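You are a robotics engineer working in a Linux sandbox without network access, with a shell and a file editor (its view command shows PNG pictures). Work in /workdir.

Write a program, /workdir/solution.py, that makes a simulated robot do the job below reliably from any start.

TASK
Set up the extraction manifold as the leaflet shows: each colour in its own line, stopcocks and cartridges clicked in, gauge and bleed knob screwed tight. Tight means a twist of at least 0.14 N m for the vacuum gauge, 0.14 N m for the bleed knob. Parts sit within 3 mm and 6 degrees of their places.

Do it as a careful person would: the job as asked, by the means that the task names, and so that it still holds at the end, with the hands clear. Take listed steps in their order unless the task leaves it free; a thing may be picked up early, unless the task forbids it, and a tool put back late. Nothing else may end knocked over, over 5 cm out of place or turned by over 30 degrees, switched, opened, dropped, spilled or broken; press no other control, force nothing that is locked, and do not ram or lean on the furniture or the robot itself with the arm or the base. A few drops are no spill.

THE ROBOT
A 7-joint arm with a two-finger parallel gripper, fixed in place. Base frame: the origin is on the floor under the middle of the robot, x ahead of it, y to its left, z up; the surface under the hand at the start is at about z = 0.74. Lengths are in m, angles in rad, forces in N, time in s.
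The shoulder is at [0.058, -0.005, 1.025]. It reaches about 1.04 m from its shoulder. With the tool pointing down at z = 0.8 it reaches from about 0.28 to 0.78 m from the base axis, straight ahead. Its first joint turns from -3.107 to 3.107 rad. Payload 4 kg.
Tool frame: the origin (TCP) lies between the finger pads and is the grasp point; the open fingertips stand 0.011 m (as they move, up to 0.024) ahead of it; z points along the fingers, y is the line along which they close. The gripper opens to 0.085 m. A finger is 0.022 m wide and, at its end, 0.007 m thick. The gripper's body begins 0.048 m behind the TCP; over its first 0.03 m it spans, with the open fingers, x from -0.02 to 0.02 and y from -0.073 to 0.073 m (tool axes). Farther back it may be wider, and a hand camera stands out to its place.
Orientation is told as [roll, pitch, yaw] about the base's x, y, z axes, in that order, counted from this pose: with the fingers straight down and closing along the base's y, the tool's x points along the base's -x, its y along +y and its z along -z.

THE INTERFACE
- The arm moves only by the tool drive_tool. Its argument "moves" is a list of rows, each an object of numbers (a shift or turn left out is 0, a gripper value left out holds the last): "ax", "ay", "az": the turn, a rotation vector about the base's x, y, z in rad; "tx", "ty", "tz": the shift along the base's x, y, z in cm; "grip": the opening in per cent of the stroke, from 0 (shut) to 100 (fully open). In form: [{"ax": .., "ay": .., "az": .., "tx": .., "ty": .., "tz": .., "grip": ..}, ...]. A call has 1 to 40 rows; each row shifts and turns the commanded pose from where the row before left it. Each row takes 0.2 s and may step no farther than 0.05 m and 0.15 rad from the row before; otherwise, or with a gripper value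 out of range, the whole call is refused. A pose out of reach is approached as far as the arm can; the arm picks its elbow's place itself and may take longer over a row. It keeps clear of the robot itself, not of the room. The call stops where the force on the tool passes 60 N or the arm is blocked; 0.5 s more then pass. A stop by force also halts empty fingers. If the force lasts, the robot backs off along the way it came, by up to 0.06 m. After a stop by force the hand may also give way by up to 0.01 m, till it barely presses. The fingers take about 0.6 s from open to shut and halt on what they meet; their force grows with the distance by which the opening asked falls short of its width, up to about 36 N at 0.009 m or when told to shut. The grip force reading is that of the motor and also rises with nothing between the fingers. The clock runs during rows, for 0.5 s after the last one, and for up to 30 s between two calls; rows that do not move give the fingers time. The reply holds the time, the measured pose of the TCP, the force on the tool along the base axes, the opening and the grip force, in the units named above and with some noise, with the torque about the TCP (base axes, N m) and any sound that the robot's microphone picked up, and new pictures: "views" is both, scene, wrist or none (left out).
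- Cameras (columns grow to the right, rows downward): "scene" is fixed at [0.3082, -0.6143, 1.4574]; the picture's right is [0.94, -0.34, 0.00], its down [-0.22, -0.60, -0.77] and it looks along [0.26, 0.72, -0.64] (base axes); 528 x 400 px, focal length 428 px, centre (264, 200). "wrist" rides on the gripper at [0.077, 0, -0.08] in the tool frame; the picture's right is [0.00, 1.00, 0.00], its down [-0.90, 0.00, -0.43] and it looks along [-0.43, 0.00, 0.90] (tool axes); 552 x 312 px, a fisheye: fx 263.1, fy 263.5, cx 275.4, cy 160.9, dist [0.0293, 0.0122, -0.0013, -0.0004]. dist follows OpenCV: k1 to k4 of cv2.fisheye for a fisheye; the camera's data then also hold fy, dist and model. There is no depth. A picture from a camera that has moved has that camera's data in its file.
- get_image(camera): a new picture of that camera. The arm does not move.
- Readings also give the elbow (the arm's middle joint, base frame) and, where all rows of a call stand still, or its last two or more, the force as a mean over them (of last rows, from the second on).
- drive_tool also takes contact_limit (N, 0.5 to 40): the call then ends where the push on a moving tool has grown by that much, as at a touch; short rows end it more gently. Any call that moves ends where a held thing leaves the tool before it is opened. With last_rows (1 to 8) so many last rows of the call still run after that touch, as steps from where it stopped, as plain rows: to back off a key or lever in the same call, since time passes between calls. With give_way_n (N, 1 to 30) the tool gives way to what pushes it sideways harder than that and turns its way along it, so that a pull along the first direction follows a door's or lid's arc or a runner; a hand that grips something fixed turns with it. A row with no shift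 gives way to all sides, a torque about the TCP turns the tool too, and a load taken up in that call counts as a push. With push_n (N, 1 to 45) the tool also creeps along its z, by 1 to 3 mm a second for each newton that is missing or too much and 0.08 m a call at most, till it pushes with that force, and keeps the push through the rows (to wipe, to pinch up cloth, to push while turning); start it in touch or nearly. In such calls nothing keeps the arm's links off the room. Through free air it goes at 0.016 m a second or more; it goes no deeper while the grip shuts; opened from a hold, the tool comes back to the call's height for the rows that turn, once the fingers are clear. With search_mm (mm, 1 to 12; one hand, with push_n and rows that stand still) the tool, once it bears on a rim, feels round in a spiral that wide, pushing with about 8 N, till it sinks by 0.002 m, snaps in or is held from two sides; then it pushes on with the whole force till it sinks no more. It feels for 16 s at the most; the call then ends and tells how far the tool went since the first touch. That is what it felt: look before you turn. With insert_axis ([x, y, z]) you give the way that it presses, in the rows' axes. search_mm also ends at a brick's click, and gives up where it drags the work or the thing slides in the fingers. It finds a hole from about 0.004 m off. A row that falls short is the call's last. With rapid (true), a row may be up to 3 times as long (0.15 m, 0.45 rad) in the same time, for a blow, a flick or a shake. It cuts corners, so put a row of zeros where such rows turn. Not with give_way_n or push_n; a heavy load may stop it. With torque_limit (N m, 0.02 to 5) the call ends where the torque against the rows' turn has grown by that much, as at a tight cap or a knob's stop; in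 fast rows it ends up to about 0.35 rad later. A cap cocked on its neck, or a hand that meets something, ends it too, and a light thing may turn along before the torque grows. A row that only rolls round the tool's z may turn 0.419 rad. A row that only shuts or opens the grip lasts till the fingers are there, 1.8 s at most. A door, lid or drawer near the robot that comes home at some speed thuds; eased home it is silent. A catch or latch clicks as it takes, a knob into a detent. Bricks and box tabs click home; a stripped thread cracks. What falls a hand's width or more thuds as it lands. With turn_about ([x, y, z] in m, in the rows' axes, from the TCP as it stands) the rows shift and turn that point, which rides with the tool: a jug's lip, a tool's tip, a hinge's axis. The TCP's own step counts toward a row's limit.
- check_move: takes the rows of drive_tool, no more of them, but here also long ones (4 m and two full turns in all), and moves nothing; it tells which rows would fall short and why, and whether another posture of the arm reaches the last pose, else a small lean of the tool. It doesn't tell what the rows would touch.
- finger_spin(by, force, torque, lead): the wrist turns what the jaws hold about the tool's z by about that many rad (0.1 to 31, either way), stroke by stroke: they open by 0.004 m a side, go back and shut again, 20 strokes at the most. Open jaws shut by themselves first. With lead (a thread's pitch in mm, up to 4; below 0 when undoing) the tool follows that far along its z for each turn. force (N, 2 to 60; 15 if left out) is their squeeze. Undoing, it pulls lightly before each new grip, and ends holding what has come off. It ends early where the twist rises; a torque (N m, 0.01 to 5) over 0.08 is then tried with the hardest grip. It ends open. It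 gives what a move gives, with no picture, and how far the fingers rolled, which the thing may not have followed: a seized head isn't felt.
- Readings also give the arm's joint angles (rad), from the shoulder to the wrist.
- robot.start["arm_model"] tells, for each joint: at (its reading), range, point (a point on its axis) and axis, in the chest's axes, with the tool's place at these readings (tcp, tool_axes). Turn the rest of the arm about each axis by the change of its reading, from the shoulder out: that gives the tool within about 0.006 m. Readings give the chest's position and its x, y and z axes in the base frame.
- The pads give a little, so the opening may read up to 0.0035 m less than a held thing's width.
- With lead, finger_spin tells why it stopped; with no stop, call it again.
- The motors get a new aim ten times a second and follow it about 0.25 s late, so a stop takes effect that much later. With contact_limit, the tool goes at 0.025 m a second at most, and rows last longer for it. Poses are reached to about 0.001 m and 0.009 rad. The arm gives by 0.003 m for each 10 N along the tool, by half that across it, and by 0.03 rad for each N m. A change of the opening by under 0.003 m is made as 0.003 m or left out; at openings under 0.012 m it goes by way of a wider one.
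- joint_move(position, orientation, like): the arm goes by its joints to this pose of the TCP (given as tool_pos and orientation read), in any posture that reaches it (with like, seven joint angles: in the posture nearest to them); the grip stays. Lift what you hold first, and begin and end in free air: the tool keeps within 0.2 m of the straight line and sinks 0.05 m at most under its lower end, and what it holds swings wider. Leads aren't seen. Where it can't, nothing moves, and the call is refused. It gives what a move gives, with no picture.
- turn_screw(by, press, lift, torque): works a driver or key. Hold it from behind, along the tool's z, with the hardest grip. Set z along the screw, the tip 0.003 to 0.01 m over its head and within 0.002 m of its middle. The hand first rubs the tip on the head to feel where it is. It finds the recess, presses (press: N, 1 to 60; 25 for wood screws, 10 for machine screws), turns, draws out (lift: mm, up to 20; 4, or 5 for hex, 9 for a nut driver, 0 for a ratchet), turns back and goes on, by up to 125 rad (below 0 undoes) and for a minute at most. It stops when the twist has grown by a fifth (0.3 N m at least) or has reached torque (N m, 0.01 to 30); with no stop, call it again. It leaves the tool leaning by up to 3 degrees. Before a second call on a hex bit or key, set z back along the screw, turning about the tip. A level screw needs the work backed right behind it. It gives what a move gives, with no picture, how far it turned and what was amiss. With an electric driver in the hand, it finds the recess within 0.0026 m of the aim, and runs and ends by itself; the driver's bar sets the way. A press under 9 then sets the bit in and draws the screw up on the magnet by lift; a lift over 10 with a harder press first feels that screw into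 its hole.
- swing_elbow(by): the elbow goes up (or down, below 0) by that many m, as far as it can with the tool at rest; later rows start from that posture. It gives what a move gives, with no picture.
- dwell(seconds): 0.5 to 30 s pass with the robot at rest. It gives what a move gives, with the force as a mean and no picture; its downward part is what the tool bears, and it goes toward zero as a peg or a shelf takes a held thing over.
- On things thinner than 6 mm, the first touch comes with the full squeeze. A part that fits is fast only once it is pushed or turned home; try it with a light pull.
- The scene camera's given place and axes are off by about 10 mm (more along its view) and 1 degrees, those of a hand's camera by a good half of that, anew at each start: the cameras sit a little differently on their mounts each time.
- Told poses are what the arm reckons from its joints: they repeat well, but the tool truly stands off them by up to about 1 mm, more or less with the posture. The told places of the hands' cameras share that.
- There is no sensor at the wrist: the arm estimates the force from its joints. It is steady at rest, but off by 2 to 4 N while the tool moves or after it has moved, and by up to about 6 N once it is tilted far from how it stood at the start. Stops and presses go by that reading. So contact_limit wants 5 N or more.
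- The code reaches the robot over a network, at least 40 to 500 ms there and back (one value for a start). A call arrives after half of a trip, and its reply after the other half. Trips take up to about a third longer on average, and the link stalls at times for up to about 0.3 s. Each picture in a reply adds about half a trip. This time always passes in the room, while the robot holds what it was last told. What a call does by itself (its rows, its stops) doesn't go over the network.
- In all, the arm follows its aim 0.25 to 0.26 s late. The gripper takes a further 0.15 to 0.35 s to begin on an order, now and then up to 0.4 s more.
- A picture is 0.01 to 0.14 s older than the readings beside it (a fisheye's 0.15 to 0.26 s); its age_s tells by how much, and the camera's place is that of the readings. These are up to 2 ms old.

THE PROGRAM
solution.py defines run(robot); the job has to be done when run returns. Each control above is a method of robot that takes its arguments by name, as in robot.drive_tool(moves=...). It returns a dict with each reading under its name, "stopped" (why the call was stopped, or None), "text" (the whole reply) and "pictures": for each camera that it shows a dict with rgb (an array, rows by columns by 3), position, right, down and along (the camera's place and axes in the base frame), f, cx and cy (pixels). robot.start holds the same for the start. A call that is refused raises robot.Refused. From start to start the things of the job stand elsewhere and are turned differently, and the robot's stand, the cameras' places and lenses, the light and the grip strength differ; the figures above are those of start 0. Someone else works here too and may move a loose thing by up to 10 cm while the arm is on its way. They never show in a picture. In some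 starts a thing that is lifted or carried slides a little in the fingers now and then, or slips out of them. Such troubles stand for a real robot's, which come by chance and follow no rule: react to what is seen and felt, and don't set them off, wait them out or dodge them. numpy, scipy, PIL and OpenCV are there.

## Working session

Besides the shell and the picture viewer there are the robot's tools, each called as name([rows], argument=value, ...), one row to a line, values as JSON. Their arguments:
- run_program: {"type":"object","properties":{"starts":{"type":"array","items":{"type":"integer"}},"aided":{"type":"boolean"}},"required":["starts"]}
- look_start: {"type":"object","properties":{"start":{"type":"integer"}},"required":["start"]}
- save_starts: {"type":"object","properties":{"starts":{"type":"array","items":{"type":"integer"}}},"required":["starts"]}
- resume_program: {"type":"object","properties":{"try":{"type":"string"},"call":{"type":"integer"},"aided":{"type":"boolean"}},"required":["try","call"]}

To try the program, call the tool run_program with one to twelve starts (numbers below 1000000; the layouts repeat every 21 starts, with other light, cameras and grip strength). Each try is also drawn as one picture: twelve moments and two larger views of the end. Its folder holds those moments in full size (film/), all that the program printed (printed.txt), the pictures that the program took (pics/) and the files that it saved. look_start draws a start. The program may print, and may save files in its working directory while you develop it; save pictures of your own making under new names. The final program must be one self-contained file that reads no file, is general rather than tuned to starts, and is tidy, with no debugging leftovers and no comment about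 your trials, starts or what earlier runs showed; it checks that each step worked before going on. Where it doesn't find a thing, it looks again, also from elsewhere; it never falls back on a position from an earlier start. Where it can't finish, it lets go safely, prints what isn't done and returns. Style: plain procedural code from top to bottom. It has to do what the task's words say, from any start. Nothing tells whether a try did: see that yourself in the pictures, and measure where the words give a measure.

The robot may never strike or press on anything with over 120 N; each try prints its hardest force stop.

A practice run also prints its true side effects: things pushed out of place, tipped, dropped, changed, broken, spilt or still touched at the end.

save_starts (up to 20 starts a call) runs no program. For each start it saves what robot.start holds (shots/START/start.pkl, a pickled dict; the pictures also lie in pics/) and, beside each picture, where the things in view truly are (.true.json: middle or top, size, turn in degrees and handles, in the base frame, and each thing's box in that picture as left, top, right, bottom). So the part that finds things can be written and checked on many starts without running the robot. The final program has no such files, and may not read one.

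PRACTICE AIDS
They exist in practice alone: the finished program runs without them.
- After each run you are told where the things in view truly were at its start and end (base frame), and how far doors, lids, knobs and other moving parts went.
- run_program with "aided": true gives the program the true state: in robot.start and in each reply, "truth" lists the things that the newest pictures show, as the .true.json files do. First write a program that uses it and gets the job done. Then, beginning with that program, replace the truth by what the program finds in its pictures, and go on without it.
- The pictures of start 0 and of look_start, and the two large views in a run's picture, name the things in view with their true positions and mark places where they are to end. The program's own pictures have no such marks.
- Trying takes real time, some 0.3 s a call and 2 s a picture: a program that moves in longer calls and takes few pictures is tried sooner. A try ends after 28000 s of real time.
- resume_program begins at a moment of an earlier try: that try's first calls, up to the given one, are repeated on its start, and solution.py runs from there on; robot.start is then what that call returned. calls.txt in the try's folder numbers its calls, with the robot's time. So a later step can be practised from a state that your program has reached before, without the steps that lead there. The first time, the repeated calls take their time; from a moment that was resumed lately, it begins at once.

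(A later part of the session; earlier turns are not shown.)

```bash
cd /workdir && cat src/d_motion.py
```

```text
# ---------------------------------------------------------------- the arm

DOWN = np.diag([-1.0, 1, -1, 1])
SHOULDER = np.array([0.06, 0, 1.0248])
UPPER_ARM, FOREARM, WRIST_TO_TCP = 0.4207, 0.3144, 0.3095
LIMITS = np.array([3.05, 2.2, 3.05, 2.53, 3.05, 2.04, 3.05])

# The robot, its last readings, and what is known of the things. Filled by run().
state = {}


def posture(T):
    """Joint angles that put the tool at T with the elbow up."""
    wrist = T[:3, 3] - WRIST_TO_TCP * T[:3, 2] - SHOULDER
    bend = np.arccos(np.clip((wrist @ wrist - UPPER_ARM ** 2 - FOREARM ** 2) / (2 * UPPER_ARM * FOREARM), -1, 1))
    turn = np.arctan2(wrist[1], wrist[0])
    lean = np.arctan2(np.hypot(*wrist[:2]), wrist[2]) - np.arctan2(FOREARM * np.sin(bend), UPPER_ARM + FOREARM * np.cos(bend))
    M = inverse(pose(yaw=turn, pitch=lean + bend)) @ T @ pose(yaw=np.pi)
    twist, nod, roll = -np.arctan2(M[1, 2], M[0, 2]), np.arccos(np.clip(M[2, 2], -1, 1)), -np.arctan2(M[2, 1], -M[2, 0])
    both = (np.array([turn, lean, 0, bend, twist, nod, roll]),
            np.array([turn, lean, 0, bend, wrap(twist + np.pi), -nod, wrap(roll + np.pi)]))
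    return max(both, key=lambda joints: min(leeway(joints), 0.3) - 0.05 * abs(joints[4]))


def leeway(joints):
    """How far the joints are from their limits and the elbow from straight."""
    return min((LIMITS - abs(joints)).min(), joints[3] - 0.2)


def tool_at(joints):
    elbow = pose(*SHOULDER, *joints[:2]) @ pose(z=UPPER_ARM, yaw=-joints[2], pitch=joints[3])
    wrist = elbow @ pose(z=FOREARM, yaw=-joints[4], pitch=joints[5])
    return wrist @ pose(z=WRIST_TO_TCP, yaw=np.pi - joints[6])


def within_reach(T):
    """T, drawn in toward the robot as far as the arm's length and the wrist's bend need."""
    wrist = T[:3, 3] - WRIST_TO_TCP * T[:3, 2] - SHOULDER
    out = np.hypot(*wrist[:2])
    most = min(np.sqrt(max(0.729 ** 2 - wrist[2] ** 2, 0)), out)
    for allowed in most - np.arange(0, 0.2, 0.01):
        drawn = pose(*wrist[:2] * (allowed / out - 1)) @ T
        if abs(posture(drawn)[5]) < LIMITS[5] - 0.04:
            break
    return drawn


def note(reply):
    """Takes over a reply's readings. A part that has slipped out is first sought at the nearer end of its way."""
    tool = pose(*reply["tool_pos"])
    tool[:3, :3] = Rotation.from_euler("xyz", reply["orientation"]).as_matrix()
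    state.update(tool=tool @ DOWN, gap=reply["finger_gap"], joints=np.array(reply["joint angles"]))
    name, things = state["held"], state["things"]
    if name and ("left the tool" in (reply["stopped"] or "") or state["gap"] < PARTS[name[0]].width - 0.003):
        things[name] = min(state["origin"], seat_of(name), key=lambda T: apart(T, things[name]))
        state["fallen"].add(name)
        state["held"] = None
        raise Stuck("it slipped out of the fingers")
    if name:
        things[name] = state["tool"] @ state["hold"]
    return reply


def call(control, **arguments):
    return note(getattr(state["robot"], control)(**arguments))


def move(*goals, step=0.04, gap=None, **options):
    """Drives the tool in straight lines through the goals."""
    rows, here = [], state["tool"]
    for goal in goals:
        change = np.r_[goal[:3, 3] - here[:3, 3], unscrew(goal @ inverse(here))[3:]]
        count = int(max(1, np.ceil(np.linalg.norm(change[:3]) / step), np.ceil(np.linalg.norm(change[3:]) / 0.14)))
        change = change * [100, 100, 100, 1, 1, 1] / count
        rows += [dict(zip(("tx", "ty", "tz", "ax", "ay", "az"), change.tolist())) for _ in range(count)]
        here = goal
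    if gap is not None:
        rows[0]["grip"] = min(100 * gap / OPEN, 100)
    for first in range(0, len(rows), 40):
        reply = call("drive_tool", moves=rows[first:first + 40], **options)
        if reply["stopped"]:
            break
    return reply


def jaws(gap):
    return call("drive_tool", moves=[{"grip": float(np.clip(100 * gap / OPEN, 0, 100))}])


def photograph():
    """A picture from the hand camera, with the arm at rest."""
    raw = call("drive_tool", moves=[{}], views="wrist")["pictures"]["wrist"]
    picture = develop(raw, state["tool"], state["gap"])
    picture["pose"] = picture["told"] @ state["mount"]
    trace_picture(picture)  #DBG
    return picture


# ---------------------------------------------------------------- keeping clear

def called(name):
    return name[0] if len(name) == 1 else f"{name[0]} of the {COLOURS[name[1]]} line"


def others(*names):
    """The shapes of all known things but these, where they are."""
    return [placed(shape_of(*name), T) for name, T in state["things"].items() if name not in names]


def obstacles(*names):
    shape = joined(others(*names) + [solids(state["room"])])
    return picked(shape, shape[1].min(1) > 0.0003)


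@functools.lru_cache(None)
def outside_of(name, spacing=0.012):
    """Points all over a thing, in its own frame, without margins."""
    return np.insert(np.concatenate([surface(*piece[:3], spacing) for piece in zip(*shape_of(*name))]), 3, 0, axis=1)


def laden_hand():
    """The hand as it is, with what it holds."""
    body = hand(round(state["gap"], 3))
    if state["held"]:
        body = np.r_[body, np.insert(apply(state["hold"], outside_of(state["held"])[:, :3]), 3, 0, axis=1)]
    return body


def clearance(body, T, shape):
    return (distances(shape, apply(T, body[:, :3])) - body[:, 3]).min()


def ease(T, rise=0.03):
    """How well the arm can work at T and a little above: about 0.5 at best, minus infinity if not at all."""
    joints = posture(T)
    room = min(leeway(joints), leeway(posture(raised(T, rise))))
    if room < 0.05 or T[2, 2] > -0.55:
        return -np.inf
    return 0.5 * min(room / 0.45, 1) - 0.6 * np.arccos(min(-T[2, 2], 1)) - 0.02 * abs(joints[6]) - max(0.3 - abs(joints[5]), 0)


def crowding(T, gap, shape, back=UP):
    """How tight it is for the hand to come to T, at last from this direction: from 0 to 1, infinity if it would touch."""
    least = 0.015
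    for offset in (0 * back, 0.012 * back, 0.03 * back, 0.06 * back, 0.06 * back + 0.04 * UP):
        least = min(least, clearance(hand(round(gap, 3)), pose(*offset) @ T, shape))
        if least < 0.001:
            return np.inf
    return 1 - np.sqrt(least / 0.015)


def best_of(options, loss):
    """Of the options (merit, item), the one whose merit is highest after its item's loss."""
    best = (-np.inf, None)
    for merit, item in sorted(options, key=lambda option: -option[0]):
        if merit > best[0]:
            best = max(best, (merit - loss(item), item), key=lambda option: option[0])
    return best


def ascent(T, level):
    """Poses from T up to a level, drawing in where the arm can't reach."""
    rise = level - T[2, 3]
    return [within_reach(raised(T, height)) for height in np.linspace(0, rise, int(np.ceil(rise / 0.035)) + 1)[1:]] \
        if rise > 0.002 else []


def travel(goal):
    """Takes the hand, with what it holds, up, across and down to the goal.

    A long way leads over whatever low thing may have been put there unseen.
    """
    body, shape, start = laden_hand(), obstacles(state["held"]), state["tool"]
    wanted = min(clearance(body, start, shape), clearance(body, goal, shape), 0.02) - 0.002
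    if abs(posture(goal) - posture(start)).max() < 0.35 and abs(posture(goal) - state["joints"]).max() < 0.7 and all(
            clearance(body, start @ screw(share * unscrew(inverse(start) @ goal)), shape) > wanted
            for share in np.linspace(0, 1, 8)):
        return follow([goal])
    routes, unseen = [], TABLE + min(0.03 + apart(start, goal) / 2, 0.1)
    cluttered = joined([shape, solids([box(0.2, 1.2, -1, 1, 0.6, unseen, PLAIN)])])
    for level in np.arange(min(start[2, 3], goal[2, 3]), 1.2, 0.025):
        up, down = ascent(start, level), ascent(goal, level)
        first, last = ([start] + up)[-1], ([goal] + down)[-1]
        begin = state["joints"] + (posture(first) - posture(start)) * [1, 1, 0, 1, 0, 0, 0]
        begin[5] -= np.cos(begin[4]) * (begin - state["joints"])[[1, 3]].sum()
        error = first[:3, 3] - tool_at(begin)[:3, 3]
        across = [pose(*(1 - share) * error) @ tool_at(begin + share * (posture(last) - begin))
                  for share in np.linspace(0, 1, 21)]
        margin = min([clearance(body, T, cluttered) - 0.022 for T in across]
                     + [clearance(body, T, shape) - min(wanted, 0.002) for T in up + down])
        routes.append((min(margin, 0), -level, up, across, down))
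        if margin >= 0:
            break
    _, _, up, across, down = max(routes, key=lambda route: route[:2])
    trace_route(routes)  #DBG
    if up:
        follow(up)
    arrived(by_joints(across[-1]) or move(*across[1:]), across[-1])
    if down:
        follow(down[-2::-1] + [goal])


def by_joints(goal):
    """The reply to a move by the joints; None if it is refused."""
    orientation = Rotation.from_matrix((goal @ DOWN)[:3, :3]).as_euler("xyz")
    try:
        return call("joint_move", position=goal[:3, 3].tolist(), orientation=orientation.tolist(), like=posture(goal).tolist())
    except state["robot"].Refused:
        trace("   REFUSED", state["tool"][:3, 3], state["joints"], goal[:3, 3], posture(goal))  #DBG
        return None


def follow(path):
    """Drives along a free path. Where the arm falls short, it tries short steps, and then its joints."""
    goal, reply = path[-1], move(*path)
    if apart(state["tool"], goal) > 0.01 and not reply["stopped"]:
        trace("   SHORT1", state["tool"][:3, 3] * 100, goal[:3, 3] * 100, goal[:3, 2], state["joints"], posture(goal), repr(reply["text"][250:400]))  #DBG
        reply = move(goal, step=0.01)
    if apart(state["tool"], goal) > 0.01 and not reply["stopped"]:
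        trace("   SHORT2", state["tool"][:3, 3] * 100, state["joints"], repr(reply["text"][250:400]))  #DBG
        reply = by_joints(goal) or reply
    arrived(reply, goal)


def arrived(reply, goal, within=0.01):
    if apart(state["tool"], goal) > within:
        trace("   SHORT", state["tool"][:3, 3] * 100, goal[:3, 3] * 100, goal[:3, 2], state["joints"], posture(goal), repr(reply["text"][250:400]))  #DBG
        raise Stuck(f"the arm stopped short ({reply['stopped'] or 'out of reach'})")


def view_pose(point, distance, yaw, lean):
    """The tool's pose from which the camera looks at the point."""
    return pose(*point, yaw, lean) @ DOWN @ pose(*-(CAMERA + distance * SIGHT))


def overhead(x, y):
    """A picture straight down from high over the table."""
    travel(within_reach(view_pose((x, y, TABLE), 0.4, np.pi, 0.447)))
    return photograph()


def look_at(point, distance, yaw=np.pi, lean=0.0):
    """A picture of the point from about that distance and lean, the yaw counted from the point's bearing."""
    body, shape, options = laden_hand(), obstacles(state["held"]), []
    for more, turn, tip in itertools.product((0, 0.03, 0.07, 0.12), (0, -0.3, 0.3, -0.8, 0.8), (0, 0.3, 0.6)):
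        T = within_reach(view_pose(point, distance + more, np.arctan2(point[1], point[0]) + yaw + turn, lean + tip))
        off = np.linalg.norm(np.cross(point - apply(T, CAMERA), T[:3, :3] @ SIGHT))
        folded = max(posture(T)[3] - 2.25, 0)
        options.append((min(ease(T, 0), -1) - 10 * (more + off) - abs(turn) - tip - 5 * folded, T))
    _, T = best_of(options, lambda T: 0 if clearance(body, T, shape) > 0.025 else np.inf)
    if T is None:
        return overhead(*point[:2])
    travel(T)
    return photograph()
```

```bash
cd /workdir && cat src/e_things.py
```

```text
# ---------------------------------------------------------------- knowing where things are

SEEN = 0.26     # the share of its edges that a thing shows at least
TOPS = {("holder",): (0.089, 0.044, 0.018), ("rack",): (0.089, 0.044, 0.034), ("lid",): (0.112, 0.048, 0.0184)}


def family(name):
    """A thing and all that stands in or on it."""
    return [name] + [kin for part, host in state["on"].items() if host == name for kin in family(part)]


def figure(name):
    """The shape of a thing's family, in the thing's own frame."""
    back = inverse(state["things"][name])
    return joined([placed(shape_of(*kin), back @ state["things"][kin]) for kin in family(name)])


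def shift(name, T):
    change = T @ inverse(state["things"][name])
    for kin in family(name):
        state["things"][kin] = change @ state["things"][kin]


def floor_under(kind, T):
    """The height of the table, or of the flat top that bears a small part at T."""
    for top in TOPS.keys() & state["things"].keys() if kind in HEIGHT else ():
        x, y, z = apply(inverse(state["things"][top]), middle_of(kind, T))
        if abs(x) < TOPS[top][0] and abs(y) < TOPS[top][1] and z > TOPS[top][2]:
            return state["things"][top][2, 3] + TOPS[top][2]
    return TABLE


def confirmed(name, pictures, least=SEEN):
    """Whether the pictures show the thing near its known pose, which is then corrected."""
    kind, T = name[0], state["things"][name]
    T, share = recognise(kind, shape_of(*name), T, pictures, others(name), name in state["fallen"], floor_under(kind, T))
    trace_fit("confirm", name, T, share, pictures)  #DBG
    if share > least:
        shift(name, T)
    return share > least


def overview():
    """Pictures of all the table."""
    rows = (0.40, 0.57, 0.74)
    return [overhead(x, state["end"] - 0.17 - 0.23 * column) for column in range(4) for x in rows[::(-1) ** column]]


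def seek(name, pictures, low, high, rejected=()):
    """Takes the likeliest place in an area for the thing's, and gives the share of its edges that show there.

    A small part is also sought on the holder and, if it has fallen, on the other flat tops.
    """
    kind, things, fallen = name[0], state["things"], name in state["fallen"]
    shape, blockers = figure(name) if name in things else shape_of(*name), others(*family(name)) + list(rejected)
    plan = plan_of(pictures, np.maximum(low, state["area"][0]), np.minimum(high, state["area"][1]), blockers)
    tried = guesses(plan, shape, rests_of(kind, fallen, TABLE))
    for top in [top for top in list(TOPS)[:3 if fallen else 1] if top in things and kind in HEIGHT]:
        middle, floor = things[top][:2, 3], things[top][2, 3] + TOPS[top][2]
        plan = plan_of(pictures, middle - 0.12, middle + 0.12, others(name, top) + list(rejected))
        tried += [guess for guess in guesses(plan, shape, rests_of(kind, fallen, floor)) if floor_under(kind, guess[1]) == floor]
    if name in things:
        tried.append((tried[0][0], things[name]))
    T, _ = likeliest(kind, shape, tried, pictures, blockers)
    if T is None:
        raise Stuck(f"the {called(name)} can't be seen")
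    T, share = recognise(kind, shape, T, pictures, blockers, fallen, floor_under(kind, T))
    trace_fit("seek", name, T, share, pictures)  #DBG
    if name in things:
        shift(name, T)
    things[name] = T
    return share


def as_shown(name, picture, point):
    """A thing's pose, corrected a little about a point by one picture, and which of its edge points were met."""
    spreads = (0.0005, 0.0005, 0.0004, 0, 0, 0.002)
    return fit(shape_of(*name), state["things"][name], [picture], spreads, pose(*point), others(name))


def recheck(name, picture, point):
    """Takes over where a picture shows a thing, if it does so clearly. Gives which edge points were met."""
    T, met = as_shown(name, picture, point)
    if len(met) > 50: trace_fit("recheck", name, T, share_of(met), [picture])  #DBG
    if len(met) > 50 and share_of(met) > 0.38:
        shift(name, raised(T, state["things"][name][2, 3] - T[2, 3]))
    return met


def close_looks(name):
    """Two pictures of a thing's known place, from different sides."""
    point = middle_of(name[0], state["things"][name])
    if name[0] in HEIGHT:
        return [look_at(point, 0.17, yaw, 0.1) for yaw in (2.3, -2.3)]
    across = yaw_of(state["things"][name]) - np.arctan2(point[1], point[0])
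    return [look_at(point, 0.23, across + side, 0) for side in (np.pi / 2, -np.pi / 2)]


def locate(name):
    """Makes sure of a thing's pose by two close looks, which it gives.

    If the thing is gone, it is sought nearby and then all over the table, leaving out what was mistaken for it.
    """
    base, rejected = name, []
    while base in state["on"]:
        base = state["on"][base]
    for attempt in range(7):
        pictures, least = close_looks(name), 0.55 if attempt == 0 and name in state["fallen"] else SEEN
        if confirmed(name, pictures[1:], least) and confirmed(name, pictures, least):
            return pictures
        x, y, _ = middle_of(base[0], state["things"][base])
        if attempt == 0:
            wide = [look_at(np.array([x, y, TABLE]), 0.36, yaw, 0.3) for yaw in (-1.9, np.pi, 1.9)]
            seek(base, wide, (x - 0.2, y - 0.2), (x + 0.2, y + 0.2))
        elif attempt < 6:
            state["fallen"].update([base] if attempt > 2 else [])
            wide = overview() if attempt in (1, 4) else wide
            rejected = [] if attempt == 5 else rejected + [solids([cylinder(0.015, TABLE, TABLE + 0.04, PLAIN, x, y)])]
            seek(base, wide, *state["area"], rejected)
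    raise Stuck(f"the {called(name)} can't be found")


def explore():
    """Finds the table's ends and gives pictures of all of it. A shelf stands beyond its left end."""
    pictures = []
    for y in (-0.1, 0.1, 0.3, 0.5):
        pictures.append(overhead(0.45, y))
        end = state["end"] = table_edge(pictures, (0.36, -0.3), (0.6, 0.8), 1, 1)
        if end is not None:
            break
    else:
        raise Stuck("the table's end can't be seen")
    state["room"].append(box(0, 1.2, end + 0.02, end + 0.5, 0, 2, PLAIN))
    pictures = overview()
    front = table_edge(pictures, (0.1, -0.3), (0.5, 0.2), 0, -1)
    if front is None:
        raise Stuck("the table's front can't be seen")
    state["room"].append(box(front + 0.68, front + 1, -1, 1, 0, 2, PLAIN))
    state["area"] = np.array([[front + 0.025, end - 1.1], [front + 0.66, end - 0.02]])
    trace("table", front, end)  #DBG
    return pictures


def calibrate(pictures, close):
    """Learns from pictures of the lid how the camera sits on its mount. Gives the share of its edges that were met."""
    lid = state["things"]["lid",]
    views = close + best_views(pictures, lid[:3, 3], max(7 - len(close), 4))
    state["mount"], share = calibrated(views, shape_of("lid"), lid, state["mount"])
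    for picture in pictures + close:
        picture["pose"] = picture["told"] @ state["mount"]
    trace("mount", unscrew(state["mount"]) * 1000, share)  #DBG
    return share


def sort_rack():
    """Tells which colour stands in which place of the rack."""
    name, things = ("full rack",), state["things"]
    pictures = locate(name)
    rack = things["rack",] = things.pop(name)
    for kind, row in ROWS.items():
        shares = [[share_of(settle(kind, shape_of(kind, line), rack @ pose(x, row, 0.004), pictures, [])[1]) for x in SLOTS]
                  for line in range(4)]
        order = max(itertools.permutations(range(4)), key=lambda order: np.array(shares)[range(4), order].sum())
        trace(kind, order, np.round(shares, 2).tolist())  #DBG
        for line, slot in enumerate(order):
            things[kind, line], state["on"][kind, line] = rack @ pose(SLOTS[slot], row, 0.004), ("rack",)


def survey():
    """Calibrates the camera and finds all things."""
    large = [("lid",), ("carrier",), ("chamber",), ("leaflet",), ("apparatus",), ("full rack",), ("holder",)]
    far = [(0.33, 1.7, 0.2), (0.33, -1.7, 0.2)]
    near = [(0.18, yaw, 0) for yaw in (-0.55, -2.3)] + [(0.18, np.pi, 0.6)] + [(0.18, yaw, 0) for yaw in (2.3, 0.55)]
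    pictures = explore()
    for _ in range(3):
        state["things"], close = {}, []
        seek(("lid",), pictures, *state["area"])
        for looks in (far, near):
            calibrate(pictures, close)
            for name in large:
                seek(name, pictures, *state["area"])
            close += [look_at(middle_of("lid", state["things"]["lid",]), *look) for look in looks]
        if calibrate(pictures, close) > 0.5:
            break
        state["mount"] = np.eye(4)
        pictures = overview()
    else:
        raise Stuck("the camera can't be calibrated")
    for name in large:
        confirmed(name, pictures)
    small = [("stopcock", line) for line in range(4)] + [("gauge",), ("bleed knob",)] + [("cup", line) for line in range(4)]
    for name in [name for name in small if seek(name, pictures + close, *state["area"]) < 0.4]:
        locate(name)
    sort_rack()
    plan = plan_of(pictures, *state["area"], others())
    state["litter"] = plan["grid"][np.maximum(evidence(plan, TABLE, TINTED, 0.003), evidence(plan, TABLE, DARK, 0.003)) > 0.75]
```

```bash
cd /workdir && sed -n 1,330p src/f_job.py
```

```text
# ---------------------------------------------------------------- taking hold

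TURNS = np.arange(24) * np.pi / 12
FLATS = (np.arange(8) + 0.5) * np.pi / 4    # of a stopcock's hub
BODY, HANDLE = [0, 1, 2], [3, 4]            # a stopcock's pieces
Grip = collections.namedtuple("Grip", "tool width final drawback back", defaults=[UP])


def tilt_of(T):
    return np.arccos(np.clip(T[2, 2], -1, 1))


def to_be_righted(kind, T):
    """Whether a part has to be turned toward upright on the table before it can be set in."""
    return kind in STUDS or not lies(T)


def grips(kind, T):
    """The ways to hold a part that is at T, the best first. From the final ones it can be set upright."""
    part, floor = PARTS[kind], floor_under(kind, T)

    def skimming(level, width, turn, lean, final, drawback):
        """The pads' lowest corners lie under this level of the part and clear its floor."""
        x, y, z = apply(T, [0, 0, level])
        corner = pose(x, y, max(z - 0.011, floor + 0.0012), heading_of(T) + turn, lean)
        return Grip(corner @ DOWN @ pose(np.copysign(0.011, lean), 0, -fingertip(width)), width, final, drawback)

    def pinches(turns, offsets, drawback):
        """On as much of the part as lies between the pads; the worse if it is askew or widest at their edges."""
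        *place, height = middle_of(kind, T)
        for lean, turn, share in itertools.product((0, 0.25, -0.25, 0.5, -0.5, 0.785, -0.785), turns, offsets):
            lift = 0.011 * np.sin(lean)
            tips = (pose(*place, max(height - 0.011, floor + 0.0012) + abs(lift), heading_of(T) + turn)
                    @ pose(share * (0.007 + 0.15 * HEIGHT[kind] * np.cos(turn) ** 2) - lift, pitch=lean) @ DOWN)
            x, y, z = apply(inverse(tips) @ T, outside_of((kind, 0), 0.003)[:, :3]).T
            between, inner = (y[np.minimum(0.011 - abs(x), -z) > inset] for inset in (-0.001, 0.003))
            if len(inner):
                width = np.ptp(between)
                unsteady = 150 * (width - np.ptp(inner)) + 2.5 * np.sin(2 * turn) ** 4 * lies(T) + 0.2 * abs(share)
                tool = tips @ pose(0, between.min() + width / 2, -fingertip(width))
                yield Grip(tool, width, False, drawback + unsteady, -tool[:3, 2])

    hub = 0.0335 if kind == "stopcock" else max(part.level + 0.003, 0.0195)
    if stands(T):
        for lean, yaw in itertools.product((0, 0.15, 0.3, 0.45, 0.6, 0.785), TURNS):
            tips = pose(*apply(T, [0, 0, part.level + 0.009 * lean * (kind == "lid")]), yaw, lean) @ DOWN
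            yield Grip(tips @ pose(z=-fingertip(part.width)), part.width, True, 0)
    elif not lies(T):
        yield from (skimming(hub, 0.026 if kind == "stopcock" else part.width, turn, 0.96, True, 0) for turn in TURNS)
        yield from pinches(TURNS[::2], [0], 1.5)
    elif kind in STUDS:
        yield skimming(hub, part.width, 0, min(max(tilt_of(T) / 2, tilt_of(T) - 0.6), 0.96), True, 0)
        yield from pinches((0, np.pi), (0, 0.5, -0.5), 1.5)
    else:
        yield skimming(hub, part.width, 0, 0.785, True, 0)
        yield skimming(hub - 0.0024, part.width, 0, 0.96, True, 0.1)
        yield skimming(hub + 0.014, part.width, 0, 0, False, 0)
        yield skimming(hub - 0.008, part.width, np.pi, 0, False, 0)
        yield from pinches(TURNS if kind == "stopcock" else (0, np.pi), (0, 0.5, -0.5, 1, -1), 0.5)


def seat_of(name):
    part = PARTS[name[0]]
    x, y = STUDS.get(name[0], (LINES[name[1]] if len(name) > 1 else 0, 0))
    return state["things"][part.host,] @ pose(x, y, part.height)


def placing(name, hold):
    """The merit and the tool's pose of the best way to set a part in from this hold."""
    part, shape = PARTS[name[0]], obstacles(name)
    if name[0] in STUDS and hold[2, 2] > -0.998:
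        return -np.inf, None
    goals = [seat_of(name) @ pose(yaw=turn) @ inverse(hold) for turn in (TURNS if name[0] in HEIGHT else [0])]
    return best_of([(ease(T, part.depth + 0.03), T) for T in goals], lambda T: crowding(T, part.width + 0.01, shape))


def tightness(way, shape):
    """How much a grip suffers from what stands around; steeply so in the last millimetres."""
    tight = crowding(way.tool, way.width + 0.011, shape, way.back)
    return tight + 8 * max(tight - 0.55, 0)


def choose_grip(name):
    """The best grip, its number and whether the part has to be put aside after it; None if there is no room."""
    T, shape, onward = state["things"][name], obstacles(name), {}

    def loss(option):
        way, number, aside = option
        tight, hold = tightness(way, shape), inverse(way.tool) @ T
        if aside or tight == np.inf:
            return tight
        key = round(hold[0, 2], 1) if name[0] in HEIGHT else number
        if key not in onward:
            onward[key] = placing(name, hold)[0]
        return tight + 0.5 - onward[key]

    options = []
    for number, way in enumerate(grips(name[0], T)):
        merit = ease(way.tool, 0.06) - way.drawback - 2 * state["missed"][name, number]
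        options += [(merit - 3, (way, number, True))] + [(merit, (way, number, False))] * way.final
    return best_of(options, loss)[1]


def way_out():
    """The nearest pose of the tool, level with the present one, from which the held part can go straight up."""
    body, shape, start = laden_hand(), obstacles(state["held"]), state["tool"]
    least = min(clearance(body, raised(start, 0.005), shape) - 0.002, 0.003)
    for distance, turn in itertools.product(np.arange(0, 0.11, 0.02), TURNS[::2]):
        across = [pose(d * np.cos(turn), d * np.sin(turn)) @ start for d in np.linspace(0, distance, 5)]
        path = [raised(T, 0.005) for T in across] + [raised(across[-1], height) for height in np.arange(0.015, 0.1, 0.01)]
        if ease(across[-1]) > -np.inf and all(clearance(body, T, shape) > least for T in path):
            return across[-1]
    return start


def take(name):
    """Picks a part up. Gives whether it has to be put aside and taken again."""
    kind, things = name[0], state["things"]
    if kind in STUDS and name in state["on"]:
        raise Stuck("it is caught on its thread")
    for _ in range(4):
        locate(name)
        planned, choice = things[name], choose_grip(name)
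        if choice is None:
            raise Stuck("there is no room to take hold of it")
        way, number, aside = choice
        trace("grip", name, (number, aside))  #DBG
        jaws(max(way.width + 0.011, 0.045))
        travel(pose(*0.06 * way.back) @ way.tool)
        if share_of(recheck(name, photograph(), middle_of(kind, planned))) > 0.2 and apart(planned, things[name]) < 0.005:
            break
    else:
        raise Stuck("it looks different from each side")
    way = way._replace(tool=pose(*middle_of(kind, things[name]) - middle_of(kind, planned)) @ way.tool)
    state["missed"][name, number] += 1
    move(pose(*0.04 * way.back) @ way.tool, gap=way.width + 0.011)
    move(pose(*0.025 * way.back) @ way.tool)
    arrived(move(way.tool, step=0.005, contact_limit=8), way.tool, 0.003)
    jaws(way.width - 0.005 if kind == "cup" or aside else 0)
    if PARTS[kind].width < state["gap"] < way.width - 0.004:
        jaws(PARTS[kind].width - 0.005)
    trace_grasp(name, way)  #DBG
    if not PARTS[kind].width - 0.003 < state["gap"] < way.width + 0.003:
        state["fallen"].add(name)
        raise Stuck("the fingers missed it")
    state["missed"].clear()
    state["fallen"].discard(name)
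    hold = inverse(state["tool"]) @ things[name]
    if way.final:
        hold = screw([0, 0, 0, *np.cross(hold[:3, 2], hold[:3, 2] * [1, 0, 1])]) @ hold
        hold[1, 3] = 0
    state["on"].pop(name, None)
    state.update(held=name, hold=hold, grasped=hold)
    free = way_out()
    righting = min(tilt_of(things[name]), np.pi / 2) if way.final and to_be_righted(kind, things[name]) else 0
    state.update(origin=free @ hold, rest=free @ pose(pitch=-righting) @ hold)
    if apart(free, state["tool"]) > 0.01:
        trace("   WAY OUT", free[:3, 3] - state["tool"][:3, 3])  #DBG
        move(raised(state["tool"], 0.005), raised(free, 0.005), step=0.005, contact_limit=8)
    move(*ascent(state["tool"], state["tool"][2, 3] + 0.05), step=0.02)
    return aside


def let_go():
    """Opens the fingers and draws them up."""
    state["held"] = None
    jaws(state["gap"] + 0.01)
    move(*ascent(state["tool"], state["tool"][2, 3] + 0.04), step=0.02)


def put_down(T):
    """Lowers the held part till it rests, about at T, and lets go."""
    goal = T @ inverse(state["hold"])
    travel(raised(goal, 0.05))
    move(raised(goal, -0.001), step=0.005, contact_limit=6)
    let_go()


def unload():
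    """Frees the hand after a mishap: a part that isn't in its seat goes back where it was taken from."""
    try:
        if state["held"] and state["held"] not in state["on"]:
            put_down(state["origin"])
    except Stuck as trouble:
        print(f"While putting a part back: {trouble}.")
    let_go()


def spare_place(name, kept_free):
    """A place on the table for the held part, clear of the shapes to be kept free, where it is easy to take again."""
    shape, body, back = joined([obstacles(name)] + kept_free), outside_of(name), inverse(state["hold"])
    rest = state["rest"]
    rest = inverse(pose(*middle_of(name[0], rest)[:2], apply(rest, body[:, :3])[:, 2].min() - TABLE, heading_of(rest))) @ rest
    standing, options = picked(shape, shape[0][:, 2, 3] > TABLE), []
    for x, y in itertools.product(*(np.arange(a + 0.04, b - 0.04, 0.03) for a, b in state["area"].T)):
        tidy = (abs(state["litter"] - (x, y)).max(1) > 0.025 + HEIGHT.get(name[0], 0) / 2).all()
        for turn in TURNS[::2] if tidy and 0.35 < np.hypot(x, y) < 0.75 else ():
            T = pose(x, y, 0, np.arctan2(y, x) + turn) @ rest
            room = min(clearance(body[::3], T, standing), (apply(T, body[:, :3])[:, :2] - state["area"][0]).min() + 0.02)
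            if room > 0.015:
                onward = 0 if stands(T) else max(ease(next(grips(name[0], T)).tool, 0.06), -3)
                options.append((ease(T @ back) + onward + 30 * room - apart(T, state["origin"]), T))
    _, T = best_of(options, lambda T: crowding(T @ back, state["gap"] + 0.01, shape)
                   + (0 if stands(T) else crowding(next(grips(name[0], T)).tool, 0.045, shape)))
    if T is None:
        raise Stuck("there is no room to put it aside")
    return T


def movable_parts():
    """The parts that stand in nothing and that there is room to take."""
    return [name for name in state["things"] if name[0] in PARTS and name not in state["on"] and choose_grip(name)]


def nearest(names, points):
    """Of these things, the one that is nearest to the points, and its distance."""
    return min(((name, distances(placed(shape_of(*name), state["things"][name]), points, 0.2).min()) for name in names),
               key=lambda entry: entry[1], default=(None, np.inf))


def make_room(name):
    """Puts aside the nearest loose part that hems a part in."""
    point = middle_of(name[0], state["things"][name])
    other, distance = nearest(movable_parts(), point[None])
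    if distance < 0.1:
        trace("make room", other)  #DBG
        take(other)
        put_down(spare_place(other, [solids([cylinder(0.1, TABLE, TABLE + 0.1, PLAIN, *point[:2])])]))


# ---------------------------------------------------------------- setting in

def regard_hold(picture):
    """Corrects how the held part sits in the fingers, in which it may have slid or tipped. Gives whether it shows.

    One picture hardly tells its distance, so it is taken to have moved sideways only where that fits much better.
    """
    name, tool = state["held"], state["tool"]
    frame, grasped = pose(*apply(tool, [0, 0, 0.015]), yaw_of(tool)), tool @ state["grasped"]

    def best_fit(asides, spreads):
        found = []
        for aside, drop in itertools.product(asides, (0, 0.006, -0.006, 0.012)):
            start = frame @ pose(aside, 0, -drop) @ inverse(frame) @ grasped
            T, met = fit(shape_of(*name), start, [picture], spreads, frame, others(name))
            found.append((share_of(met) - 10 * abs(drop), T))
        return max(found, key=lambda entry: entry[0])

    slender = name[0] in HEIGHT and name[0] != "stopcock"
    tip, spin = 0.003 if slender and stands(state["origin"]) else 0.03, 0 if slender else 0.15
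    share, T = best_fit([0], (0.0001, 0, 0.003, 0, 0, 0) if name[0] in STUDS else (0.0003, 0.0006, 0.003, tip, tip, spin))
    freer, slid = best_fit((0, 0.006, -0.006, 0.011, -0.011), (0.003, 0.0006, 0.003, tip, 0.05, spin))
    sideways = abs((inverse(frame) @ slid @ inverse(grasped) @ frame)[0, 3]) > 0.004 and freer > max(share + 0.12, 0.4)
    if sideways:
        trace("   SIDEWAYS", share, freer)  #DBG
        share, T, state["grasped"] = freer, slid, inverse(tool) @ slid
    trace_fit("hold", name, T, share, [picture], grasped)  #DBG
    if share > SEEN:
        state["things"][name], state["hold"] = T, inverse(tool) @ T
    if sideways and name[0] in STUDS or share <= SEEN and name[0] not in HEIGHT:
        raise Stuck("it has shifted in the fingers")
    return share > SEEN


def lined_up(name):
    """The tool's pose that brings the held part to its seat; a round part keeps its turn."""
    seat = seat_of(name)
    if name[0] in HEIGHT:
        seat = seat @ pose(yaw=yaw_of(inverse(seat) @ state["things"][name]))
    return seat @ inverse(state["hold"])


def hover(name):
    """Brings the held part over its seat. Gives whether the thing that takes it seems to be there."""
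    _, goal = placing(name, state["hold"])
    if goal is None:
        raise Stuck("there is no room to set it in")
    travel(raised(goal, PARTS[name[0]].depth + 0.03))
    picture = photograph()
    met = recheck((PARTS[name[0]].host,), picture, seat_of(name)[:3, 3])
    regard_hold(picture)
    return len(met) <= 50 or share_of(met) > SEEN


def set_in(name):
    """Lowers the held part into its seat, looking at both on the way.

    Where it meets the rim, it is tried a little nearer or farther, which the pictures tell least well.
    """
    part = PARTS[name[0]]
    if not hover(name):
        locate((part.host,))
        hover(name)
    nudges = [(along, 0) for along in (0, 1, -1, 2, -2, 3, -3)] + list(itertools.product((0.5, -0.5, 1.5, -1.5), (0.8, -0.8)))
    for along, across in nudges:
        move(raised(lined_up(name), part.depth + 0.01), step=0.01)
        picture = photograph()
        recheck((part.host,), picture, seat_of(name)[:3, 3])
        regard_hold(picture)
        goal = pose(*apply(pose(yaw=yaw_of(state["tool"])), [0.0013 * along, 0.0013 * across, 0])) @ lined_up(name)
        move(raised(goal, part.depth + 0.005), step=0.003)
        if part.depth > 0.02:
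            move(raised(goal, 0.008), step=0.005, contact_limit=6)
        reply = move(raised(goal, -0.009), step=0.002, contact_limit=6)
        left = state["tool"][2, 3] - goal[2, 3]
        trace_seat(name, left, reply)  #DBG
        allowed = max(part.depth / 2, 0.003) + 0.005 * (name[0] in STUDS)
        if reply["stopped"] and (click_cartridge(name) if name[0] == "cartridge" else left < allowed):
            state["on"][name] = (part.host,)
            return
        move(raised(goal, part.depth + 0.02), step=0.01)
    raise Stuck("it doesn't go in")


def clicks():
    """Pushes the held part down firmly. Gives whether it clicked."""
    reply = move(raised(state["tool"], -0.03), step=0.0015, contact_limit=31)
    trace_reply("push", reply)  #DBG
    return "snap" in reply["text"]


def click_cartridge(name):
    """Pushes the held cartridge home. Gives whether it is in, rather than on the stopcock's rim.

    If it goes in but slides in the fingers before it clicks, the shut fingers press on its top.
    """
    seat = seat_of(name)
    if not clicks():
```

```bash
cd /workdir && sed -n 331,650p src/f_job.py; cat src/z_debug.py
```

```text
        if not regard_hold(photograph()) or apart(state["things"][name], seat) > 0.004 or tilt_of(state["things"][name]) > 0.07:
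            return False
        state["on"][name] = ("lid",)
        let_go()
        jaws(0)
        top = pose(*apply(seat, [0, 0, HEIGHT["cartridge"] + 0.014]) - state["tool"][:3, 3]) @ state["tool"]
        move(top @ pose(z=-fingertip(0)))
        pressed = clicks()
        let_go()
        if not (pressed or sits(name)):
            state["fallen"].add(name)
            raise Stuck("it doesn't click in")
    state["held"], state["things"][name] = None, seat
    return True


def handle_contrast(picture, name, turns):
    """For each turn of a stopcock in its port: how much its lever's place stands out from what lies behind."""
    shape, home, eye = shape_of(*name), seat_of(name), picture["pose"][:3, 3]
    error = as_shown(("lid",), picture, home[:3, 3])[0] @ inverse(state["things"]["lid",])
    point, ticks = middle_of("stopcock", error @ home), np.arange(-0.021, 0.021, 0.00035)
    grid = point + np.stack(np.meshgrid(ticks, ticks), -1) @ np.linalg.svd([point - eye])[2][1:]
    layers, pixels, grid = picture["layers"], project(picture, grid).astype(np.float32), grid.reshape(-1, 3)
    ink = cv2.remap(3 * layers[TINTED] - layers[DARK], pixels, None, cv2.INTER_LINEAR).ravel()
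    scene = placed(joined([placed(picked(shape, BODY), home)] + others(name)), error)
    behind, depth = cast(in_front(scene, eye, grid), eye, grid)
    for piece in np.unique(behind):
        ink[behind == piece] -= np.median(ink[behind == piece]) + 0.2
    sights = (cast(placed(picked(shape, HANDLE), error @ home @ pose(yaw=turn)), eye, grid) for turn in turns)
    return np.array([ink[(piece == 1) & (reach < depth)].sum() for piece, reach in sights])


def handle_turn(name):
    """How far the handle of a stopcock in its port is turned from the front.

    It shows best from behind it on either side, against the white lid; so the looks are repeated
    if it is found far from where it was expected.
    """
    things, point = state["things"], middle_of("stopcock", seat_of(name))
    for _ in range(3):
        expected = yaw_of(things[name])
        behind = expected - np.pi / 2 - np.arctan2(point[1], point[0])
        pictures, turn = [look_at(point, 0.15, behind + side, -0.1) for side in (1.1, -1.1)], 0
        recheck(("lid",), pictures[1], point)
        for turns in (np.arange(-np.pi, np.pi, 0.1), np.arange(-0.15, 0.151, 0.015)):
            turn += turns[sum(handle_contrast(picture, name, turn + turns) for picture in pictures).argmax()]
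        things[name] = seat_of(name) @ pose(yaw=turn)
        trace_fit("handle", name, things[name], 1, pictures, seat_of(name))  #DBG
        if abs(wrap(yaw_of(things[name]) - expected)) < 0.35:
            break
    return wrap(turn)


def click_stopcock(name):
    """Turns a stopcock that stands loose in its port till its handle faces the front, and clicks it in.

    It is held by two of its hub's eight flats, as it would roll in any other grip.
    """
    part, shape = PARTS["stopcock"], obstacles(name)

    def above(yaw):
        return seat_of(name) @ pose(z=part.level, yaw=yaw) @ DOWN @ pose(z=-fingertip(part.width))

    def sweep(yaw):
        return posture(above(yaw))[6] - posture(above(yaw + turn))[6]

    for attempt in range(6):
        turn = handle_turn(name)
        _, flat = best_of([(ease(above(yaw)) + ease(above(yaw + turn)) - 0.2 * abs(sweep(yaw)), yaw) for yaw in FLATS],
                          lambda yaw: crowding(above(yaw + turn), part.width + 0.011, shape))
        if flat is None:
            raise Stuck("there is no room to turn it")
        jaws(part.width + 0.011)
        travel(raised(above(flat + turn), 0.025))
        arrived(move(above(flat + turn), step=0.005, contact_limit=8), above(flat + turn), 0.003)
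        jaws(0)
        state.update(held=name, hold=inverse(state["tool"]) @ state["things"][name])
        move(*[above(flat + turn + share * sweep(flat)) for share in (0.25, 0.5, 0.75) if abs(turn) > 0.5], above(flat))
        if abs(turn) < 0.06 + 0.02 * attempt and clicks():
            state["held"], state["things"][name] = None, raised(seat_of(name), -0.001)
            return
        let_go()
    raise Stuck("it doesn't click in")


def screw_tight(name):
    """Screws the held part down till the twist is well over what is asked. Takes it off again if that fails."""
    state["held"], rolled, thread = None, 0, (PARTS[name[0]].height - 0.0805) / 0.00125 * 2 * np.pi
    while rolled < 2 * thread:
        reply = call("finger_spin", by=12, force=20, torque=0.2, lead=1.25)
        trace_reply("spin", reply)  #DBG
        rolled += max(abs(reply["fingers rolled"]), 1)
        if "rose to the torque" in (reply["stopped"] or ""):
            if rolled > 0.6 * thread:
                state["things"][name] = raised(seat_of(name), 0.0805 - PARTS[name[0]].height)
                return
            break
    for _ in range(4):
        reply = call("finger_spin", by=-15, force=20, lead=-1.25)
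        trace_reply("undo", reply)  #DBG
        if state["gap"] < PARTS[name[0]].width + 0.003:
            state["held"] = name
            state["on"].pop(name)
            put_down(state["origin"])
            break
    raise Stuck("its thread doesn't take")


def sits(name):
    """Whether a look shows a loose part in its place. What it shows is kept."""
    point = middle_of(name[0], seat_of(name))
    for yaw in (np.pi, 2.0, -2.0):
        picture = look_at(point, 0.17 if name[0] in HEIGHT else 0.23, yaw, 0.1)
        recheck((PARTS[name[0]].host,), picture, point)
        home = seat_of(name)
        T, met = fit(shape_of(*name), home, [picture], (0.001, 0.001, 0.001, 0.003, 0.003, 0.02), pose(*point), others(name))
        trace_fit("sits", name, T, share_of(met), [picture], home)  #DBG
        if share_of(met) > SEEN and apart(T, home) < 0.003:
            state["things"][name] = raised(T, home[2, 3] - T[2, 3])
            return True
    return False


def install(name):
    """Brings a part to its place and makes it fast; starts over where that goes wrong.

    A click or the twist tells that a part is fast. The others get a look.
    """
    kind, reason = name[0], "there is no hold from which to set it in"
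    for attempt in range(9):
        try:
            if attempt and choose_grip(name) is None:
                make_room(name)
            if kind not in HEIGHT:
                locate((PARTS[kind].host,))
            if take(name):
                put_down(spare_place(name, []))
                continue
            set_in(name)
            if kind == "stopcock":
                let_go()
                click_stopcock(name)
            if kind in STUDS:
                screw_tight(name)
            let_go()
            if kind in ("stopcock", "cartridge", *STUDS) or sits(name):
                return
            state["fallen"].add(name)
            raise Stuck("it doesn't sit in its place")
        except Stuck as trouble:
            reason = trouble
            trace("TROUBLE", name, trouble)  #DBG
            unload()
            if kind not in STUDS:
                state["on"].pop(name, None)
    raise Stuck(f"{called(name)}: {reason}")


# ---------------------------------------------------------------- bringing the chamber within reach

def beyond_reach(T):
    """How far the studs or ports of a chamber at T lie beyond where the hand works upright."""
    studs, ports = (np.hypot(*apply(T, points).T[:2]).max() for points in
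                    ([(x, y, 0) for x, y in STUDS.values()], [(x, 0, 0) for x in LINES]))
    return max(studs - 0.745, ports - 0.72)


def workable(T, ignored, margin):
    """Whether a chamber at T, once built up, would leave the hand room at its studs and at the parts near it."""
    name, things = ("chamber",), state["things"]
    shape = grown(obstacles(name, *ignored), margin)
    if any(crowding(T @ pose(x, y, 0.115, yaw) @ DOWN, 0.06, shape) > 0.3 for x, y in STUDS.values() for yaw in TURNS[::3]):
        return False

    def trouble(part, shape):
        ways = [(-way.drawback, way) for way in grips(part[0], things[part]) if ease(way.tool, 0.06) > -np.inf]
        return -best_of(ways, lambda way: max(tightness(way, shape) - 0.5, 0))[0]

    for part in [part for part in STEPS if part not in ignored]:
        top = {"stopcock": 0.16, "cartridge": 0.22, "cup": 0.255}.get(part[0], 0.12)
        built = placed(joined([shape_of(*name), solids([box(-.112, .112, -.048, .048, .101, .12, PLAIN), box(
            -.087, .087, -.015, .015, .11, top, PLAIN), box(.14, .18, -.05, .052, .08, .11, PLAIN)])]), T)
        if distances(built, things[part][None, :3, 3], 0.13)[0] < 0.12:
            shape = obstacles(name, part, *STEPS[:STEPS.index(part)], *ignored)
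            if not margin: trace("   trouble", part, trouble(part, joined([shape, grown(built, margin)])), trouble(part, shape))  #DBG
            if trouble(part, joined([shape, grown(built, margin)])) > max(trouble(part, shape) + 0.4, 0.9):
                return False
    return True


def footprint():
    """Points just over the table under all of the chamber, in its frame."""
    return outside_of(("chamber",))[::3] * [1, 1, 0, 0] + [0, 0, 0.01, 0]


def slide_path(ignored):
    """The shortest way over the table to a place where the chamber is easy to work on; None if there is none."""
    name = ("chamber",)
    start, shape, body, foot = state["things"][name], obstacles(name, *ignored), outside_of(name)[::3], footprint()
    standing = picked(shape, shape[0][:, 2, 3] > TABLE)
    least = min(clearance(body, start, standing) - 0.002, 0.008)

    def place(cell):
        return pose(0.02 * cell[0], 0.02 * cell[1]) @ start @ pose(yaw=0.12 * cell[2])

    queue, seen = [(0, [(0, 0, 0)])], set()
    while queue:
        cost, cells = heapq.heappop(queue)
        if cells[-1] in seen or max(map(abs, cells[-1])) > 14:
            continue
        seen.add(cells[-1])
        T = place(cells[-1])
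        room = clearance(body, T, standing) if beyond_reach(T) < beyond_reach(start) + 0.03 else -1
        if room < least:
            continue
        if beyond_reach(T) < -0.015 and clearance(foot, T, standing) > 0.015 and workable(T, ignored, 0.006):
            return [place(cell) for cell in cells]
        for step in itertools.product((-1, 0, 1), repeat=3):
            cell = tuple(a + b for a, b in zip(cells[-1], step))
            if cell not in seen:
                heapq.heappush(queue, (cost + np.linalg.norm(step) * (1 + 0.02 / max(room, 0.004)), cells + [cell]))
    return None


def make_way(path):
    """Puts aside the loose part that is most in the chamber's way."""
    swept = np.concatenate([apply(T, footprint()[:, :3]) for T in path[1:] or path])
    name, _ = nearest(movable_parts(), swept)
    trace("make way", name, len(path), path[-1][:2, 3], yaw_of(path[-1]))  #DBG
    take(name)
    put_down(spare_place(name, [placed(solids([box(-0.125, 0.19, -0.065, 0.08, 0, 0.11, PLAIN)]), T) for T in path]))


def wall_grip(path):
    """The hold on one of the chamber's long walls that can follow the path farthest, and that much of the path."""
    shape, options = obstacles(("chamber",)), []
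    for x, side, yaw, lean in itertools.product((0.02, -0.02, -0.05), (-1, 1), (0, np.pi), (0, 0.2, 0.4)):
        hold = pose(x, side * 0.0405, 0.082, yaw, lean) @ DOWN @ pose(z=-fingertip(0.008))
        way = list(itertools.takewhile(lambda T: ease(T @ hold, 0.05) > -np.inf and crowding(T @ hold, 0.028, shape) < 1, path))
        if len(way) > 1:
            options.append((len(way) / 3 + min(ease(T @ hold, 0.05) for T in way) + 5 * x, hold, way))
    if not options:
        raise Stuck("there is no room to take hold of it")
    return max(options, key=lambda option: option[0])[1:]


def slide(hold, path):
    """Slides the empty chamber along the path, with the hand bearing some of its weight."""
    name = ("chamber",)
    trace("slide", len(path), path[0][:2, 3], yaw_of(path[0]), path[-1][:2, 3], yaw_of(path[-1]), hold[:3, 3])  #DBG
    jaws(0.028)
    travel(raised(path[0] @ hold, 0.045))
    if share_of(recheck(name, photograph(), path[0][:3, 3])) < 0.2:
        raise Stuck("it isn't where it was")
    arrived(move(path[0] @ hold, step=0.005, contact_limit=8), path[0] @ hold, 0.003)
    jaws(0)
    if 0.005 < state["gap"] < 0.012:
        reply = move(*[raised(T @ hold, 0.005) for T in path], path[-1] @ hold, step=0.005, contact_limit=25)
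        trace_reply("slid", reply)  #DBG
        moved = state["tool"] @ inverse(hold)
        state["things"][name] = pose(*moved[:2, 3], TABLE, yaw_of(moved))
    let_go()


def bring_chamber():
    """Slides the chamber to a better place if it stands too far out or shuts a part in."""
    name, reason = ("chamber",), "it doesn't come within reach"
    for _ in range(8):
        try:
            locate(name)
            if beyond_reach(state["things"][name]) < 0 and workable(state["things"][name], [], 0):
                return
            path = slide_path([])
            if path is not None:
                slide(*wall_grip(path))
                continue
            path = slide_path(movable_parts())
            if path is None:
                break
            make_way(path)
        except Stuck as trouble:
            reason = trouble
            trace("TROUBLE", name, trouble)  #DBG
            unload()
    if beyond_reach(state["things"][name]) > 0.03:
        raise Stuck(f"chamber: {reason}")


# ---------------------------------------------------------------- the job

def run(robot):
    state.update(robot=robot, things={}, on={}, fallen=set(), missed=collections.Counter(), held=None, mount=np.eye(4),
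                 room=[box(0.2, 1.2, -1, 1, 0.6, TABLE - 0.008, PLAIN)])
    note(robot.start)
    steps = list(STEPS)
    try:
        survey()
        trace_step([("chamber",)])  #DBG
        bring_chamber()
        while steps:
            trace_step(steps)  #DBG
            install(steps[0])
            steps.pop(0)
        steps = [("cup", line) for line in range(4) if not sits(("cup", line))]
        while steps:
            state["on"].pop(steps[0])
            install(steps[0])
            steps.pop(0)
        print("The manifold is set up.")
    except (Stuck, robot.Refused) as trouble:
        print(f"Stopped at: {trouble}. Not done: {', '.join(map(called, steps))}.")
        unload()


# ---- development only
import pickle, time, traceback, base64
np.set_printoptions(precision=2, suppress=True, linewidth=200)
DBG = dict(calls=0, pics=0, clock=0, truth=[], fits=[], snaps={}, t0=time.process_time())
LOG = open("log.txt", "w")
def fmt(a): return f"{a:.3f}" if isinstance(a, (float, np.floating)) else str(a)
def short(name): return name[0] + (str(name[1]) if len(name) > 1 else "")
def trace(tag, *args): print(f"[{DBG['calls']} {DBG['clock']:.0f}s cpu{time.process_time() - DBG['t0']:.0f}] {tag}", *map(fmt, args), file=LOG, flush=True)
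_note = note
def note(reply):
    DBG["clock"] = reply["clock"]; DBG["truth"] = reply.get("truth") or DBG["truth"]; DBG["reply"] = reply
    if "heard" in reply["text"]: trace("   HEARD", [l for l in reply["text"].split("\n") if "heard" in l])
    if reply["stopped"] and "as much as was asked" not in reply["stopped"] and "torque asked" not in reply["stopped"]: trace("   STOP", reply["stopped"][:150], reply["ft_force"])
    return _note(reply)
def call(control, **arguments):
    reply = getattr(state["robot"], control)(**arguments)
    DBG["calls"] += 1
    return note(reply)
def trace_picture(p):
    DBG["pics"] += 1; p["id"] = DBG["pics"]; p["gap"] = state["gap"]; p["truth"] = DBG["reply"].get("truth", [])
def trace_route(routes):
    m = max(r[0] for r in routes)
    if m < 0: trace("   ROUTE margin", m)
TN = {"chamber": "vacuum chamber", "carrier": "carrier", "lid": "lid", "tube": "collection", "cartridge": "cartridge", "stopcock": "stopcock", "cup": "cup"}
def truth_error(name, T, truth):
    mid = apply(T, {"chamber": [.0315, .01, .054], "stopcock": [0, -.0035, .0175], "carrier": [0, 0, .043], "lid": [0, 0, .0205]}.get(name[0], [0, 0, HEIGHT.get(name[0], 0) / 2]))
    c = [t for t in truth if TN.get(name[0], "?") in t["name"]]
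    if not c: return ""
    t = min(c, key=lambda t: np.linalg.norm(mid - t["centre"]))
    if np.linalg.norm(mid - t["centre"]) > .025: return "T:none"
    s = "T:" + ",".join("%.1f" % v for v in (mid - t["centre"]) * 1000)
    if name[0] in ("chamber", "carrier", "lid", "stopcock"):
        s += " %.1fdeg" % np.degrees(wrap((yaw_of(T) if stands(T) else heading_of(T) + np.pi / 2) - np.radians(t["yaw"])))
    return s + (" tilt%d" % t["tilt"] if t["tilt"] else "")
def trace_fit(tag, name, T, share, pictures, ref=None):
    ref = state["things"].get(name) if ref is None else ref
    if T is None: return trace("  " + tag, short(name), "none")
    d = "" if ref is None else "d " + ",".join("%.1f" % v for v in (T[:3, 3] - ref[:3, 3]) * 1000) + " r " + ",".join("%.1f" % v for v in np.degrees(unscrew(T @ inverse(ref))[3:]))
    ps = best_views(pictures, middle_of(name[0], T), 3) or pictures
    if tag == "seek": d += " at %.3f %.3f %.3f %d%s" % (*T[:3, 3], np.degrees(heading_of(T)), "" if stands(T) else " lying")
    trace("  " + tag, "#%d" % len(DBG["fits"]), short(name), "%.2f" % share, d, truth_error(name, T, ps[0]["truth"]) if ps else "")
    DBG["fits"].append(dict(tag=tag, name=name, T=T, share=share, ref=ref, things=dict(state["things"]), truth=ps[0]["truth"] if ps else [], pics=[(p["id"], p["gap"], p["pose"], p["tool"]) for p in ps]))
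def trace_grasp(name, way): trace("  grasp", short(name), "gap %.4f" % state["gap"], "force", DBG["reply"]["grip_force"], "off", (state["tool"][:3, 3] - way.tool[:3, 3]) * 1000)
def trace_seat(name, left, reply): trace("  seat", short(name), "left %.1f" % (left * 1000), "F", reply["ft_force"], "touch" if reply["stopped"] else "free")
def trace_reply(tag, r): trace("  " + tag, r["tool_pos"], r["ft_force"], r["finger_gap"], r.get("fingers rolled", ""), (r["stopped"] or "")[:60])
def trace_step(steps):
    trace("STEP", short(steps[0]))
    DBG["snaps"][DBG["calls"]] = pickle.dumps((list(steps), {k: v for k, v in state.items() if k != "robot"}))
_run = run
_print = print
def print(*a, **k):
    if "file" in k: return _print(*a, **k)
    trace("SAID", *a); _print(str(a[0])[:110])
def run(robot):
    try: _run(robot)
    except Exception: trace("CRASH", traceback.format_exc()); print(traceback.format_exc()[-300:])
    finally:
        pickle.dump(dict(fits=DBG["fits"], snaps=DBG["snaps"]), open("debug.pkl", "wb")); trace("END pics", DBG["pics"])
```

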